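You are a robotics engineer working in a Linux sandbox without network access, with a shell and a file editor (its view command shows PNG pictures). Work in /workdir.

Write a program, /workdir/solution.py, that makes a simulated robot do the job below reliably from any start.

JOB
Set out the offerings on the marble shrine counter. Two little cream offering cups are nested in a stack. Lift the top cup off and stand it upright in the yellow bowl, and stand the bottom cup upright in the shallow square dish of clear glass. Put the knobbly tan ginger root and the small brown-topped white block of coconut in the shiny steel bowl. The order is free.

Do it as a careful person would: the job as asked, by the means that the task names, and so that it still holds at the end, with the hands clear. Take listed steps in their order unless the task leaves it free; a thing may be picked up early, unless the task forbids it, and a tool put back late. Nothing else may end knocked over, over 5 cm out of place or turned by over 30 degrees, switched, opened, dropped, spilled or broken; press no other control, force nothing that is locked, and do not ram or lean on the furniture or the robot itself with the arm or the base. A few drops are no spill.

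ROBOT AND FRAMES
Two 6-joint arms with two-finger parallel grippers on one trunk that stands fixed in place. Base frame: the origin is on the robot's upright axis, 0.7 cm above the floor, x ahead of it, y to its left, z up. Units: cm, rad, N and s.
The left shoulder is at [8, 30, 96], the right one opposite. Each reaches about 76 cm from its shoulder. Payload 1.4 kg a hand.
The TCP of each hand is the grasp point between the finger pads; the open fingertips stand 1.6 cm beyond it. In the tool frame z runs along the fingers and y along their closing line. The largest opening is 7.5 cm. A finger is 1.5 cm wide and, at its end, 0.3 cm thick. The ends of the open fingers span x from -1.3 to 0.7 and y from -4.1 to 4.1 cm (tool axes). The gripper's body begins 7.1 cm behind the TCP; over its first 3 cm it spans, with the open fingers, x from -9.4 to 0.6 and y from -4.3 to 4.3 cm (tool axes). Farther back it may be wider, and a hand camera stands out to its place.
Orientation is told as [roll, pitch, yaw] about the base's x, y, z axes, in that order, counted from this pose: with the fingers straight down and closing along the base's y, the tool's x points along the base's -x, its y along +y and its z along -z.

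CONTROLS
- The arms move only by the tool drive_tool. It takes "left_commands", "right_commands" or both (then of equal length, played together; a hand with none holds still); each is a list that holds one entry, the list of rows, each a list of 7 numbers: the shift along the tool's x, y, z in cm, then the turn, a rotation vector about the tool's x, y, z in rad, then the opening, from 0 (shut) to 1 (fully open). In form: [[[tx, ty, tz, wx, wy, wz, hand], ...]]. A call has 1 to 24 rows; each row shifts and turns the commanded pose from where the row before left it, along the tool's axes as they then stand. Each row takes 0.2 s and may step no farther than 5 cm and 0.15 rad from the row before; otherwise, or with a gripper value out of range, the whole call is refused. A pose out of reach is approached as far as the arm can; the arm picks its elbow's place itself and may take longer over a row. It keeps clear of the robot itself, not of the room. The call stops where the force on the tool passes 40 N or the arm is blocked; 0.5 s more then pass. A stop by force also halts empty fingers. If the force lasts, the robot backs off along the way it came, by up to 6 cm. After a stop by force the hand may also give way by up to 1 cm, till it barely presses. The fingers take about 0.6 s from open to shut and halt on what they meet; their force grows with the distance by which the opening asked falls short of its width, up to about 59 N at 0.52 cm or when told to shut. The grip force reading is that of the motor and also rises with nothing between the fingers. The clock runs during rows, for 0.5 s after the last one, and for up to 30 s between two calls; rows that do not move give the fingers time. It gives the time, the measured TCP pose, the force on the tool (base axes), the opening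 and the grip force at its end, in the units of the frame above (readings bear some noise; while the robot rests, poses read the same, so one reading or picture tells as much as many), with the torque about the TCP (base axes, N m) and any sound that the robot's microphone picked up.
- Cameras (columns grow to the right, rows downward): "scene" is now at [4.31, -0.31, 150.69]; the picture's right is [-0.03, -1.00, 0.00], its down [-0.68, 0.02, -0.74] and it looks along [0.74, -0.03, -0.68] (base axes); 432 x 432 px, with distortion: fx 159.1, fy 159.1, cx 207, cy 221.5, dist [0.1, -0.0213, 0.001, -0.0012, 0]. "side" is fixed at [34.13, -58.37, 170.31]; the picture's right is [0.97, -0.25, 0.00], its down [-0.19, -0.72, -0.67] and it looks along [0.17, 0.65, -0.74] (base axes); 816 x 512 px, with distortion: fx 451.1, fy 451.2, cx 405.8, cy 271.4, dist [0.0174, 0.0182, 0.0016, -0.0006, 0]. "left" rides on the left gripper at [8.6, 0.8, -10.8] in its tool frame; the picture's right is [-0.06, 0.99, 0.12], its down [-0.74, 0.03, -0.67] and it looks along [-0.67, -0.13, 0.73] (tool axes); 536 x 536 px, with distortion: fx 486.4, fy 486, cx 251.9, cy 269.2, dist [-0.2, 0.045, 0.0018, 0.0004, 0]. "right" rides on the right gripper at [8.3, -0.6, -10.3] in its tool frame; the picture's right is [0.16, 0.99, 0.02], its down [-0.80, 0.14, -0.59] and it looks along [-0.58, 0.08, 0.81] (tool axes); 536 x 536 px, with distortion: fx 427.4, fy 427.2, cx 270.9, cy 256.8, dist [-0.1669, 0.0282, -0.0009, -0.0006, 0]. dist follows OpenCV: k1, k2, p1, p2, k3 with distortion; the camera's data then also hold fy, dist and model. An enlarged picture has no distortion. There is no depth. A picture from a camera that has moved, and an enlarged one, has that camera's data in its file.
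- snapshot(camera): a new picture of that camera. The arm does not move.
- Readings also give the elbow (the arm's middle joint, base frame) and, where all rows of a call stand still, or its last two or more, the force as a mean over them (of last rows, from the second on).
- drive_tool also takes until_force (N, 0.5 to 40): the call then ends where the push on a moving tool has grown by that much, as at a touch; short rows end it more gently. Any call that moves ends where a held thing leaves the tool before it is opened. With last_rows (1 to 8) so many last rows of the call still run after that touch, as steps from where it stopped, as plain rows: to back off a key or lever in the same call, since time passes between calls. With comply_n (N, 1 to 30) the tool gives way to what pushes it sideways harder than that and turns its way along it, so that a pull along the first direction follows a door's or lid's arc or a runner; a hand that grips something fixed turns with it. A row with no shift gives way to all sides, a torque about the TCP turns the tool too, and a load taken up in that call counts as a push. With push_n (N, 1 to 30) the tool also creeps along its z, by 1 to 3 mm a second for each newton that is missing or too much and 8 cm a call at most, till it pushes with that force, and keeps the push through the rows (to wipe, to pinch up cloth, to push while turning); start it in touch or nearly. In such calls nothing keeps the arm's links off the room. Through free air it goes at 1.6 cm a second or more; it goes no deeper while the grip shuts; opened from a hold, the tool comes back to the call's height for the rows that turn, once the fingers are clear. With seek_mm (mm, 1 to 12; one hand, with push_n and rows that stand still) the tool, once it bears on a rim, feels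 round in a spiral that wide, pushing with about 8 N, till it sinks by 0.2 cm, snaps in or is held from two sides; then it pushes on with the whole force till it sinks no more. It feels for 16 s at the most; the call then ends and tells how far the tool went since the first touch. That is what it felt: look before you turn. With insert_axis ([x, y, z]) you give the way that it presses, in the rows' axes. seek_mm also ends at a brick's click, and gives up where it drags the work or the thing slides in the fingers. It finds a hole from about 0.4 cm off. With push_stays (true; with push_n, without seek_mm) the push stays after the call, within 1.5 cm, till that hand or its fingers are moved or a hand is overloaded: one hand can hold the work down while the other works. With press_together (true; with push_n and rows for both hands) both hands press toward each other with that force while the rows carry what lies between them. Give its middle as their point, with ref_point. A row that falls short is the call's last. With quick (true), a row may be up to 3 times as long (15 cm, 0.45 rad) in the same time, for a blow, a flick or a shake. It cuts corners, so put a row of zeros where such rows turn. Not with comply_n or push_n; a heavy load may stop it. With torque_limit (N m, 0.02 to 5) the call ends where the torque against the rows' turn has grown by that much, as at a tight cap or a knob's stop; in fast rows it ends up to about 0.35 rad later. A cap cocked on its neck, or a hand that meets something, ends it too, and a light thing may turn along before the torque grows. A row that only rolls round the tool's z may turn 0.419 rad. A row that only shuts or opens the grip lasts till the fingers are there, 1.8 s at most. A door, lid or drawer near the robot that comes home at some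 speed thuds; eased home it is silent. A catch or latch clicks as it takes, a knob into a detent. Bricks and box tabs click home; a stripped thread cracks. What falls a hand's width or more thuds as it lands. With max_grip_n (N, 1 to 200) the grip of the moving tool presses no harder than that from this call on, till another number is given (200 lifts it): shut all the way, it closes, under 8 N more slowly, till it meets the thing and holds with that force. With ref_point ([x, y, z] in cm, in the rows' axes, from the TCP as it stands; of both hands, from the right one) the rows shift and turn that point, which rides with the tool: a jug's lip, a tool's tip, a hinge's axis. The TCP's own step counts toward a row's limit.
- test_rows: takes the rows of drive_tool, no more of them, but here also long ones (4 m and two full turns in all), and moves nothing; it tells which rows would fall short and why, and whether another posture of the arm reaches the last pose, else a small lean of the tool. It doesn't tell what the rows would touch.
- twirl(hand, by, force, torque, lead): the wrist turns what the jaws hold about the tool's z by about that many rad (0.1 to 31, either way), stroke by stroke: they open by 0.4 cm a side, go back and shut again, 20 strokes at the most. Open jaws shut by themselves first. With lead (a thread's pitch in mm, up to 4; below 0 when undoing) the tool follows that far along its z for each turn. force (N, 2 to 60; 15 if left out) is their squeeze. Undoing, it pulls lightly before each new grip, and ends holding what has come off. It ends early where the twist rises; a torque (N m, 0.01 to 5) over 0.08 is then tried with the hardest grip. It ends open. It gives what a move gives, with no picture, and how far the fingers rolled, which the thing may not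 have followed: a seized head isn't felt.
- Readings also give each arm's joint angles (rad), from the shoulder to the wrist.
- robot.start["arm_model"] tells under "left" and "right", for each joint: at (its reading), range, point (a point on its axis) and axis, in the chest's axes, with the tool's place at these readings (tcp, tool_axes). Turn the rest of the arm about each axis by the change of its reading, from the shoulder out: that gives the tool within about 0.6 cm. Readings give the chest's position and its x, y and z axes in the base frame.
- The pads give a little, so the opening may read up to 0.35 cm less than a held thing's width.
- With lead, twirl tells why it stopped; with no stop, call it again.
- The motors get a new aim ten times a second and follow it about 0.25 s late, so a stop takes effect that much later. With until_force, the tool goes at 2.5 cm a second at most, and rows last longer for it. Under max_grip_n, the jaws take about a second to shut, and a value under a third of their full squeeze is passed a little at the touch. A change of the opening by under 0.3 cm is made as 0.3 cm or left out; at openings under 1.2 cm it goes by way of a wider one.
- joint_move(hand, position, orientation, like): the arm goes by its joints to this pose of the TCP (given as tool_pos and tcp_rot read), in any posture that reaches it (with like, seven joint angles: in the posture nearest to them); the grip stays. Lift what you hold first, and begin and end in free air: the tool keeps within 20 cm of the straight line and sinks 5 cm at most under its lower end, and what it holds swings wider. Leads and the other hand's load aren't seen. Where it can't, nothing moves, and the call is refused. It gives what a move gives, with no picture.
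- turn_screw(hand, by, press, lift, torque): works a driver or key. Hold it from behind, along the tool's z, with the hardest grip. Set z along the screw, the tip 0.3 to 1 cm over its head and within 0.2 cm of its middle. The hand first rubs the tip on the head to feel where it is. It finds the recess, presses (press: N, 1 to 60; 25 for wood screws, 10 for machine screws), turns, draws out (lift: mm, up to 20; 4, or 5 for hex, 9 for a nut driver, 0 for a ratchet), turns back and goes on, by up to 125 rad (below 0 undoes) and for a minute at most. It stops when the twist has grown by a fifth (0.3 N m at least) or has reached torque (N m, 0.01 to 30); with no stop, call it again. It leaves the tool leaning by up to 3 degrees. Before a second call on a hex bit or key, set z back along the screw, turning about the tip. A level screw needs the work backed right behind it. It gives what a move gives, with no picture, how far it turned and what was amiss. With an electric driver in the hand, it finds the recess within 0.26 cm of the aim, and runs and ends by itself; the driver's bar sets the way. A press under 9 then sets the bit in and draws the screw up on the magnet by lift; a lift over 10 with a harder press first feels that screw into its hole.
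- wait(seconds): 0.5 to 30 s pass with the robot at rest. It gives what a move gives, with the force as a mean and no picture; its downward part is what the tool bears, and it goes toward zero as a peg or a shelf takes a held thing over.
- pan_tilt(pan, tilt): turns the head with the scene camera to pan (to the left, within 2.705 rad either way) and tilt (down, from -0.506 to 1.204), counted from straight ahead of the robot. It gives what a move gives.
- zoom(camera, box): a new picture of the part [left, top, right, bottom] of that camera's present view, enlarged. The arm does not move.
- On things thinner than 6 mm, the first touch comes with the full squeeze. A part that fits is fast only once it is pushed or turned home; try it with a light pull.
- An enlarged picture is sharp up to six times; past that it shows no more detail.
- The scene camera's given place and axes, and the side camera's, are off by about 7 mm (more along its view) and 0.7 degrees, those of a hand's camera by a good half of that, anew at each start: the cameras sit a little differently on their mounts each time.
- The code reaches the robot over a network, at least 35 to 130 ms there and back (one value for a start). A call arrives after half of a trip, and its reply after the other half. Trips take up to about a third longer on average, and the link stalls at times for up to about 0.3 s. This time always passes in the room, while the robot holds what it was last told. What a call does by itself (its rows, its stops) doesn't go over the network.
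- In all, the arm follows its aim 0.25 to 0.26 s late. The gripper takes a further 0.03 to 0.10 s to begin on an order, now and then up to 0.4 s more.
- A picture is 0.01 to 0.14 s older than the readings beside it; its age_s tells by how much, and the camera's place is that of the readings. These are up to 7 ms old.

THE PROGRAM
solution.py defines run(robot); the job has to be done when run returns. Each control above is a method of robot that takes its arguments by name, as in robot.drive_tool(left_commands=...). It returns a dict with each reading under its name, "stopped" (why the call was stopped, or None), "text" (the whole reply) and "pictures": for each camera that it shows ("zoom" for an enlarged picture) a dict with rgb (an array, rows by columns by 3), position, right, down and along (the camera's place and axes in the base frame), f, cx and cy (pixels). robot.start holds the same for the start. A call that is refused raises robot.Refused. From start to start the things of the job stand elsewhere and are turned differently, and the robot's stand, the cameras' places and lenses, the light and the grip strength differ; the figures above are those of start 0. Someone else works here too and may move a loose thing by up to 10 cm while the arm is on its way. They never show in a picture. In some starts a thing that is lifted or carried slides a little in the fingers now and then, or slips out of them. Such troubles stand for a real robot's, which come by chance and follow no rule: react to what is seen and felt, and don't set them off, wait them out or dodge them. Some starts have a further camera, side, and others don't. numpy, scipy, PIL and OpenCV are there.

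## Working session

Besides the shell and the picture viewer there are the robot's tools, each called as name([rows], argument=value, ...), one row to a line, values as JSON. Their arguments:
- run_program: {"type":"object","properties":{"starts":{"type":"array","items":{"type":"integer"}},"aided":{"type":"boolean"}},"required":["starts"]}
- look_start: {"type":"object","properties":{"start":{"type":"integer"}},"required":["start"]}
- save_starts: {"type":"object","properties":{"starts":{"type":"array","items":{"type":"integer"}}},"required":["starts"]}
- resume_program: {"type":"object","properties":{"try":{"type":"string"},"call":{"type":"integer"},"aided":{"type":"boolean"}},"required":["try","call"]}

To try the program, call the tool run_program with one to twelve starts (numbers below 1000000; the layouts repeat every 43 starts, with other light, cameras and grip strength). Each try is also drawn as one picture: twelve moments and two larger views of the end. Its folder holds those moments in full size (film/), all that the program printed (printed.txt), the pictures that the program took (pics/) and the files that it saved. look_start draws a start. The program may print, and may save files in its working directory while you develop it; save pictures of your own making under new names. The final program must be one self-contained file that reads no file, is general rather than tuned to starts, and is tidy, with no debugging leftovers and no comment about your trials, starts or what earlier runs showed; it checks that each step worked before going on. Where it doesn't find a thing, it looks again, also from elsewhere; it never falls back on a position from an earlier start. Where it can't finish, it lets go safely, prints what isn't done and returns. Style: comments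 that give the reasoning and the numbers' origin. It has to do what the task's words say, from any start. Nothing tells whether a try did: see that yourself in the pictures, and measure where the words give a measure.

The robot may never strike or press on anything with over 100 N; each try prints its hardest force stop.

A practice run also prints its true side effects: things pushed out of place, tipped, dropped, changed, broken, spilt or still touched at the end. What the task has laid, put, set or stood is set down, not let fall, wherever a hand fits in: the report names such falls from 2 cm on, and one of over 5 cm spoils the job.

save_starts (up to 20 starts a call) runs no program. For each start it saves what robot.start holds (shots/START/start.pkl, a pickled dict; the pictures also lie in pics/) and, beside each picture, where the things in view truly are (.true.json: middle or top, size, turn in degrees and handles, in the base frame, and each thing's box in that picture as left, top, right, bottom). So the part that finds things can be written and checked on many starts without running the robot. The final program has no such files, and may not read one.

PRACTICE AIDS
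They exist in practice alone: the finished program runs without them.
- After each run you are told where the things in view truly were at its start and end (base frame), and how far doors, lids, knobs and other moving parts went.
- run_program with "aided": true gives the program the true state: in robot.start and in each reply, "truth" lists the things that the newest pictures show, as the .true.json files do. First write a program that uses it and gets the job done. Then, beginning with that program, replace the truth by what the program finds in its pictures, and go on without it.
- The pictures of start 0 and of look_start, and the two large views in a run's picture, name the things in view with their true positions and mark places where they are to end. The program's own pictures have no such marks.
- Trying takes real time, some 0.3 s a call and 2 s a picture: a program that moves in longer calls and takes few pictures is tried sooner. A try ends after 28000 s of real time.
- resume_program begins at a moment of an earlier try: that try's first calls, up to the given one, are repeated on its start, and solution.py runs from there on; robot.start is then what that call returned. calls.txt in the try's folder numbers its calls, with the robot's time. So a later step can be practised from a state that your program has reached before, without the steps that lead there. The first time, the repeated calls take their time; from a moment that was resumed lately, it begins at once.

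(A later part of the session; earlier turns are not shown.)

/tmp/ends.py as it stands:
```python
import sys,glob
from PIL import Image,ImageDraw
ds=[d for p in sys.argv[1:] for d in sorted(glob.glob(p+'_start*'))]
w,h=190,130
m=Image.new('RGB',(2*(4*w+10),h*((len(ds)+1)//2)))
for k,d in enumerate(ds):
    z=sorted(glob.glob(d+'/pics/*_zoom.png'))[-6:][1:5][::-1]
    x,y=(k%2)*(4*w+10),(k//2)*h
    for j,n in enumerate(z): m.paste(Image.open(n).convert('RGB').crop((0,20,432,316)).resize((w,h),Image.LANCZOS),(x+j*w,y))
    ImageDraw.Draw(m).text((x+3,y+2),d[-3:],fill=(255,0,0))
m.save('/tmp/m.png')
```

View /tmp/m.png

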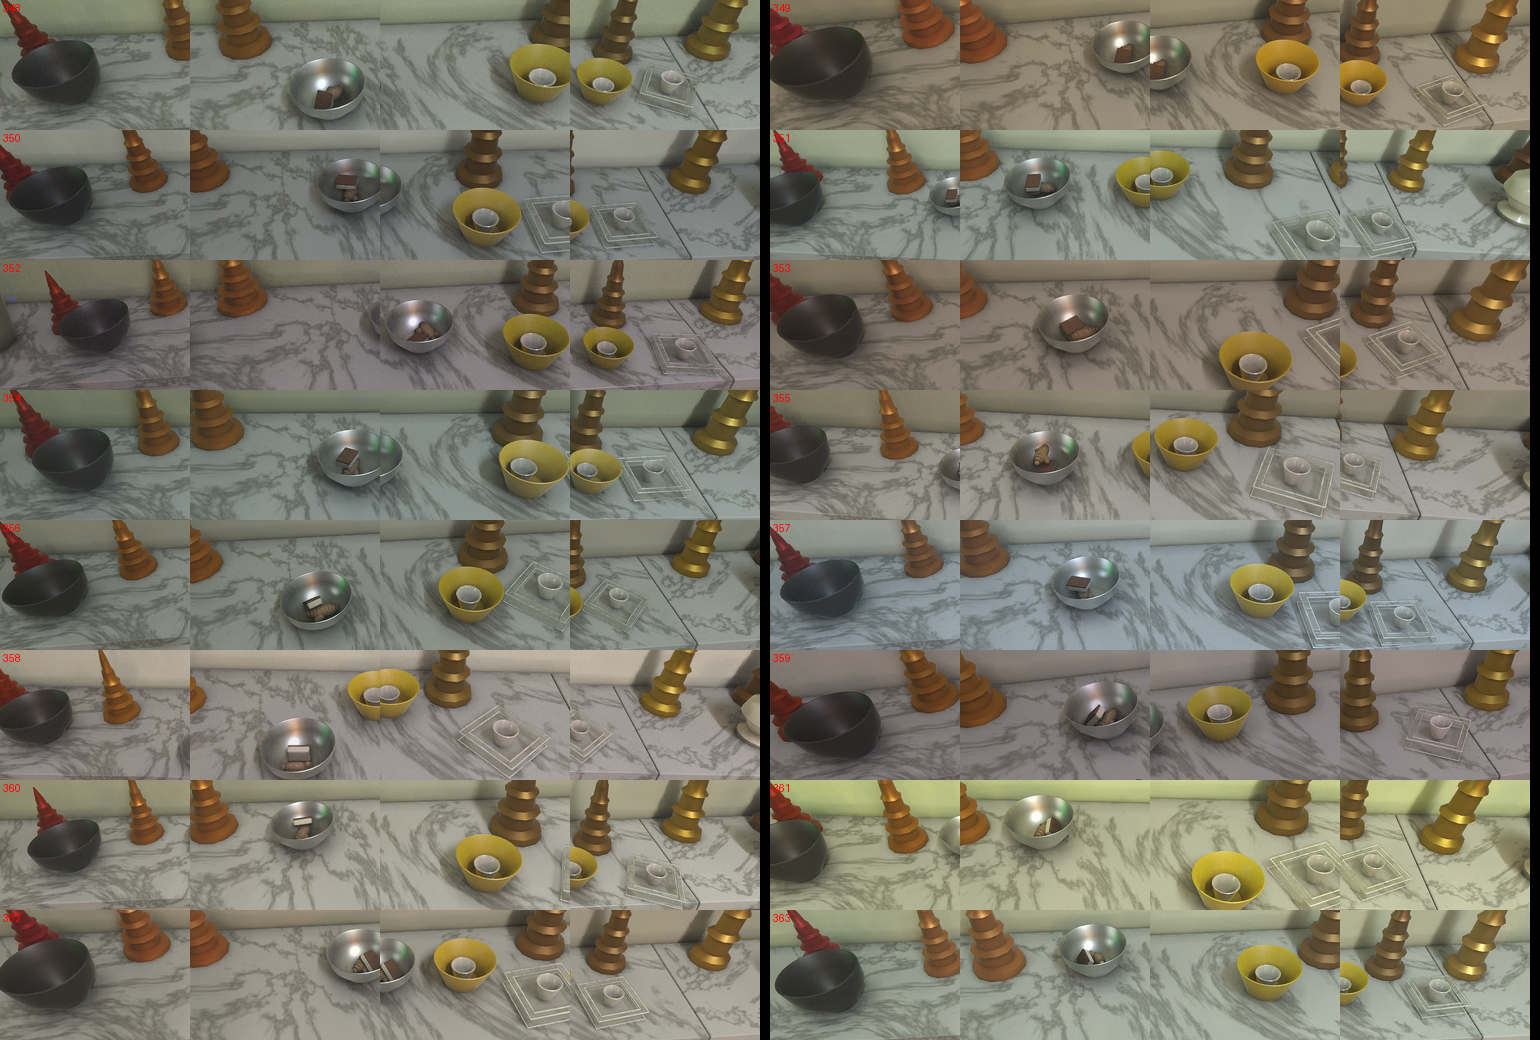

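run_program(starts=[364,365,366,367,372,374,382,386])

```text
start 364: the program ran to its end; ended at 341 s after 234 calls; force stops 0; side effects: none; picture: runs/120_start364/film.png
truly, at the start (base frame, cm): offering cup middle [60.1, 2.0, 98.9], turned -174.0 degrees; yellow dish middle [73.0, -3.4, 99.0], turned 106.0 degrees; offering cup middle [60.1, 2.0, 97.7], turned -174.0 degrees; glass ashtray middle [60.2, -28.7, 97.2], turned 72.0 degrees; fresh ginger root middle [62.4, 37.5, 97.0], turned 153.0 degrees; weighing bowl middle [56.9, 16.4, 98.7], turned -112.0 degrees; dried coconut piece middle [53.7, 38.6, 96.7], turned 8.0 degrees; incense bowl middle [58.0, 59.2, 100.4], turned 148.0 degrees; pagoda ornament middle [79.3, -15.5, 110.9], turned -179.0 degrees
truly, at the end (base frame, cm): offering cup middle [70.2, -4.5, 98.1], turned 176.0 degrees; yellow dish middle [70.0, -4.2, 99.0], turned 106.0 degrees; offering cup middle [60.4, -28.9, 98.6], turned 161.0 degrees; glass ashtray middle [60.2, -28.7, 97.2], turned 72.0 degrees; fresh ginger root middle [57.1, 14.2, 97.4], turned -168.0 degrees; weighing bowl middle [57.0, 16.4, 98.7], turned -112.0 degrees; dried coconut piece middle [57.7, 17.3, 97.1], turned -12.0 degrees
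Moving the bottom cup: the bottom cup is no longer where it was.
Moving the ginger: the fingers missed the ginger.

start 365: the program ran to its end; ended at 303 s after 204 calls; force stops 0; side effects: none; picture: runs/120_start365/film.png
truly, at the start (base frame, cm): offering cup middle [59.6, -9.5, 98.4], turned 179.0 degrees; yellow dish middle [60.2, -22.4, 98.4], turned -143.0 degrees; offering cup middle [59.6, -9.5, 97.2], turned 179.0 degrees; glass ashtray middle [58.5, -39.3, 96.7], turned 167.0 degrees; fresh ginger root middle [68.8, 19.1, 96.5], turned 86.0 degrees; weighing bowl middle [68.2, 5.1, 98.2], turned -60.0 degrees; dried coconut piece middle [62.5, 28.1, 96.2], turned 49.0 degrees; incense bowl middle [64.2, 46.5, 99.9], turned 161.0 degrees; pagoda ornament middle [73.3, -29.7, 111.4], turned 146.0 degrees; pagoda ornament middle [75.9, 28.9, 107.5], turned 149.0 degrees
truly, at the end (base frame, cm): offering cup middle [60.4, -22.5, 97.6], turned 166.0 degrees; yellow dish middle [60.2, -22.4, 98.4], turned -143.0 degrees; offering cup middle [59.3, -39.9, 98.1], turned 151.0 degrees; glass ashtray middle [58.5, -39.3, 96.7], turned 167.0 degrees; fresh ginger root middle [66.1, 6.6, 96.9], turned 58.0 degrees; weighing bowl middle [65.5, 6.3, 98.2], turned -62.0 degrees; dried coconut piece middle [66.3, 7.4, 98.8], turned -22.0 degrees

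start 366: the program ran to its end; ended at 334 s after 213 calls; force stops 0; side effects: fresh ginger root was let fall 3 cm into its place; picture: runs/120_start366/film.png
truly, at the start (base frame, cm): offering cup middle [63.8, -3.9, 98.0], turned -179.0 degrees; yellow dish middle [69.3, -14.7, 98.1], turned 91.0 degrees; offering cup middle [63.8, -3.9, 96.9], turned -179.0 degrees; glass ashtray middle [64.4, -32.4, 96.4], turned -95.0 degrees; fresh ginger root middle [61.5, 19.3, 96.2], turned -170.0 degrees; weighing bowl middle [76.3, 12.2, 97.9], turned -111.0 degrees; dried coconut piece middle [63.5, 27.2, 95.9], turned 131.0 degrees; incense bowl middle [66.9, 52.0, 99.6], turned 171.0 degrees; pagoda ornament middle [77.7, 38.7, 108.1], turned -171.0 degrees; pagoda ornament middle [80.7, -28.7, 109.7], turned -175.0 degrees
truly, at the end (base frame, cm): offering cup middle [70.2, -14.9, 97.3], turned 170.0 degrees; yellow dish middle [69.3, -14.8, 98.1], turned 92.0 degrees; offering cup middle [64.3, -32.6, 97.8], turned 154.0 degrees; glass ashtray middle [64.4, -32.4, 96.4], turned -95.0 degrees; fresh ginger root middle [75.1, 12.7, 96.6], turned 96.0 degrees; weighing bowl middle [74.0, 12.9, 97.9], turned -107.0 degrees; dried coconut piece middle [72.1, 13.5, 97.3], turned 162.0 degrees

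start 367: the program ran to its end; ended at 335 s after 207 calls; force stops 0; side effects: none; picture: runs/120_start367/film.png
truly, at the start (base frame, cm): offering cup middle [60.3, -0.5, 98.7], turned -177.0 degrees; yellow dish middle [73.5, -3.8, 98.8], turned 17.0 degrees; offering cup middle [60.3, -0.5, 97.5], turned -177.0 degrees; glass ashtray middle [64.1, -26.9, 97.0], turned 60.0 degrees; fresh ginger root middle [61.5, 37.1, 96.8], turned -91.0 degrees; weighing bowl middle [71.3, 12.4, 98.5], turned -103.0 degrees; dried coconut piece middle [63.6, 24.8, 96.5], turned -162.0 degrees; incense bowl middle [62.3, 55.8, 100.3], turned -162.0 degrees; pagoda ornament middle [77.5, 40.8, 107.2], turned 145.0 degrees; pagoda ornament middle [79.4, -19.2, 111.7], turned 176.0 degrees
truly, at the end (base frame, cm): offering cup middle [72.1, -4.8, 97.9], turned 179.0 degrees; yellow dish middle [73.5, -3.8, 98.8], turned 17.0 degrees; offering cup middle [64.1, -27.0, 98.4], turned 158.0 degrees; glass ashtray middle [64.1, -26.9, 97.0], turned 60.0 degrees; fresh ginger root middle [69.1, 12.3, 97.2], turned 157.0 degrees; weighing bowl middle [68.2, 12.9, 98.5], turned -91.0 degrees; dried coconut piece middle [68.6, 14.7, 97.6], turned 170.0 degrees
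Moving the bottom cup: the bottom cup is no longer where it was.

start 372: the program ran to its end; ended at 426 s after 262 calls; force stops 0; side effects: none; picture: runs/120_start372/film.png
truly, at the start (base frame, cm): offering cup middle [57.8, 1.3, 97.2], turned -179.0 degrees; yellow dish middle [63.0, -18.5, 97.3], turned -89.0 degrees; offering cup middle [57.8, 1.3, 96.0], turned -179.0 degrees; glass ashtray middle [55.4, -33.4, 95.5], turned 65.0 degrees; fresh ginger root middle [54.5, 23.3, 95.3], turned 98.0 degrees; weighing bowl middle [74.2, 17.0, 97.0], turned 26.0 degrees; dried coconut piece middle [53.1, 34.4, 95.0], turned -53.0 degrees; incense bowl middle [61.3, 58.6, 98.7], turned 156.0 degrees
truly, at the end (base frame, cm): offering cup middle [63.1, -18.5, 96.4], turned 155.0 degrees; yellow dish middle [63.0, -18.4, 97.3], turned -89.0 degrees; offering cup middle [55.3, -33.5, 96.9], turned 142.0 degrees; glass ashtray middle [55.4, -33.4, 95.5], turned 65.0 degrees; fresh ginger root middle [71.0, 17.3, 95.7], turned 152.0 degrees; weighing bowl middle [70.9, 16.7, 97.0], turned 25.0 degrees; dried coconut piece middle [70.6, 15.3, 96.0], turned -6.0 degrees
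Moving the top cup: the load slipped out of the right hand.
Moving the bottom cup: the bottom cup is no longer where it was.

start 374: the program ran to its end; ended at 315 s after 199 calls; force stops 0; side effects: none; picture: runs/120_start374/film.png
truly, at the start (base frame, cm): offering cup middle [56.6, -9.3, 97.2], turned 175.0 degrees; yellow dish middle [54.1, -28.7, 97.2], turned -20.0 degrees; offering cup middle [56.6, -9.3, 96.0], turned 175.0 degrees; glass ashtray middle [54.0, -42.9, 95.4], turned 84.0 degrees; fresh ginger root middle [53.7, 20.0, 95.3], turned -174.0 degrees; weighing bowl middle [71.2, 5.0, 97.0], turned -85.0 degrees; dried coconut piece middle [63.5, 25.0, 95.0], turned 2.0 degrees; incense bowl middle [65.5, 47.9, 98.7], turned 146.0 degrees; pagoda ornament middle [77.2, 30.4, 105.7], turned -178.0 degrees; pagoda ornament middle [68.2, -32.4, 108.4], turned -155.0 degrees
truly, at the end (base frame, cm): offering cup middle [53.9, -28.7, 96.4], turned 158.0 degrees; yellow dish middle [54.1, -28.7, 97.2], turned -20.0 degrees; offering cup middle [54.0, -43.0, 96.8], turned 141.0 degrees; glass ashtray middle [54.0, -42.9, 95.4], turned 84.0 degrees; fresh ginger root middle [68.1, 12.1, 95.7], turned 160.0 degrees; weighing bowl middle [67.4, 12.3, 97.0], turned -76.0 degrees; dried coconut piece middle [65.4, 12.4, 96.7], turned -2.0 degrees
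Moving the steel bowl: the steel bowl is no longer where it was.

start 382: the program ran to its end; ended at 346 s after 220 calls; force stops 0; side effects: none; picture: runs/120_start382/film.png
truly, at the start (base frame, cm): offering cup middle [55.9, -12.1, 97.3], turned 177.0 degrees; yellow dish middle [54.5, -28.4, 97.3], turned 63.0 degrees; offering cup middle [55.9, -12.1, 96.1], turned 177.0 degrees; glass ashtray middle [54.0, -45.7, 95.7], turned -76.0 degrees; fresh ginger root middle [62.4, 12.8, 95.4], turned 36.0 degrees; weighing bowl middle [69.8, -5.1, 97.1], turned 146.0 degrees; dried coconut piece middle [56.9, 25.9, 95.1], turned -49.0 degrees; incense bowl middle [63.4, 44.9, 98.8], turned 144.0 degrees; pagoda ornament middle [70.7, 22.8, 105.7], turned -175.0 degrees; pagoda ornament middle [71.3, -33.1, 110.4], turned 125.0 degrees
truly, at the end (base frame, cm): offering cup middle [54.7, -28.2, 96.5], turned 158.0 degrees; yellow dish middle [54.5, -28.4, 97.3], turned 63.0 degrees; offering cup middle [54.9, -45.6, 97.0], turned 136.0 degrees; glass ashtray middle [54.0, -45.7, 95.7], turned -76.0 degrees; fresh ginger root middle [65.6, -6.2, 96.1], turned -56.0 degrees; weighing bowl middle [66.8, -5.8, 97.1], turned 145.0 degrees; dried coconut piece middle [68.0, -4.9, 96.1], turned -60.0 degrees
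Moving the ginger: the fingers missed the ginger.

start 386: the program ran to its end; ended at 311 s after 214 calls; force stops 0; side effects: none; picture: runs/120_start386/film.png
truly, at the start (base frame, cm): offering cup middle [57.0, 7.0, 98.0], turned -176.0 degrees; yellow dish middle [75.4, 1.0, 98.1], turned -87.0 degrees; offering cup middle [57.0, 7.0, 96.9], turned -176.0 degrees; glass ashtray middle [58.1, -22.0, 96.3], turned -134.0 degrees; fresh ginger root middle [61.1, 41.8, 96.2], turned 95.0 degrees; weighing bowl middle [59.7, 25.9, 97.8], turned 121.0 degrees; dried coconut piece middle [52.3, 40.4, 95.9], turned -170.0 degrees; pagoda ornament middle [72.9, -14.8, 110.1], turned -129.0 degrees; pagoda ornament middle [78.0, -45.3, 113.9], turned 174.0 degrees; pagoda ornament middle [71.5, 41.9, 107.2], turned 173.0 degrees; incense bowl middle [57.2, 64.6, 99.6], turned -178.0 degrees
truly, at the end (base frame, cm): offering cup middle [71.5, 1.6, 97.3], turned 170.0 degrees; yellow dish middle [71.9, 1.9, 98.1], turned -83.0 degrees; offering cup middle [58.3, -22.0, 97.7], turned 155.0 degrees; glass ashtray middle [58.1, -22.0, 96.3], turned -134.0 degrees; fresh ginger root middle [60.4, 25.4, 96.6], turned 88.0 degrees; weighing bowl middle [59.6, 25.9, 97.8], turned 122.0 degrees; dried coconut piece middle [56.5, 25.7, 97.3], turned 177.0 degrees
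```

```bash
cd /workdir/runs; python3 /tmp/ends.py 120; cat 118_*/printed.txt 119_*/printed.txt 120_*/printed.txt | sort | uniq -c; cmp ../solution.py 120_start386/solution.py && cmp ../solution.py ../dev/old/solution_118.py && echo final-file-is-the-tested-one
```

```text
      6 Moving the bottom cup: the bottom cup is no longer where it was.
      1 Moving the bottom cup: the load slipped out of the right hand.
      3 Moving the ginger: the fingers missed the ginger.
      2 Moving the steel bowl: the steel bowl is no longer where it was.
      1 Moving the top cup: the load slipped out of the right hand.
final-file-is-the-tested-one
```

View /tmp/m.png

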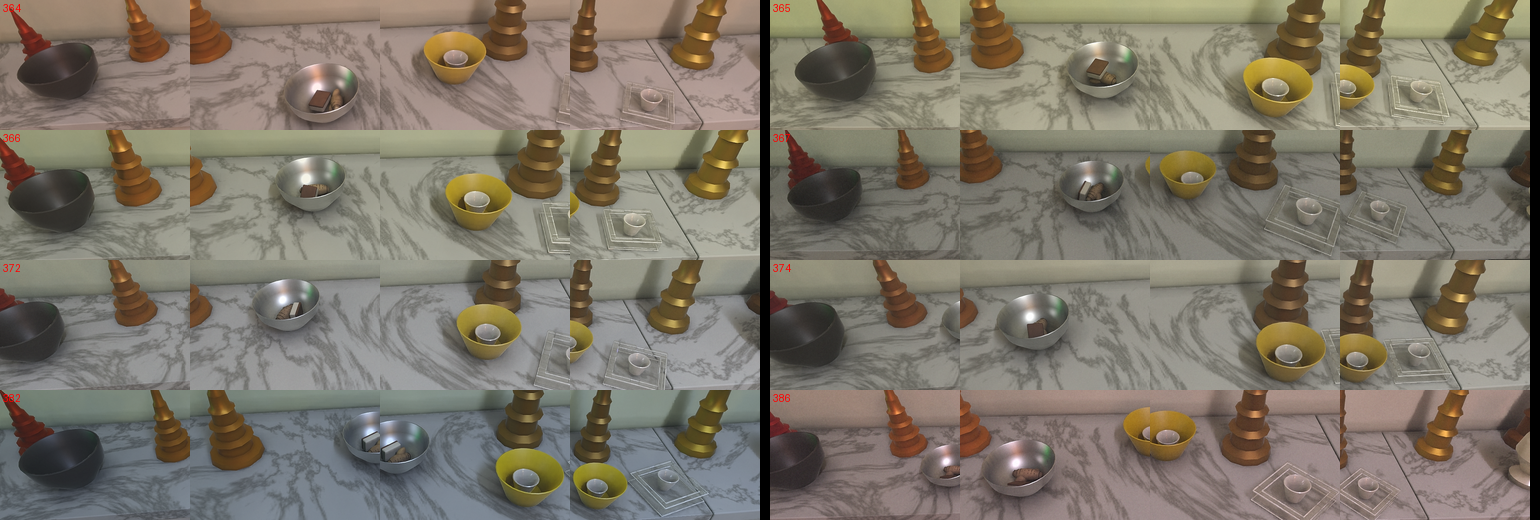

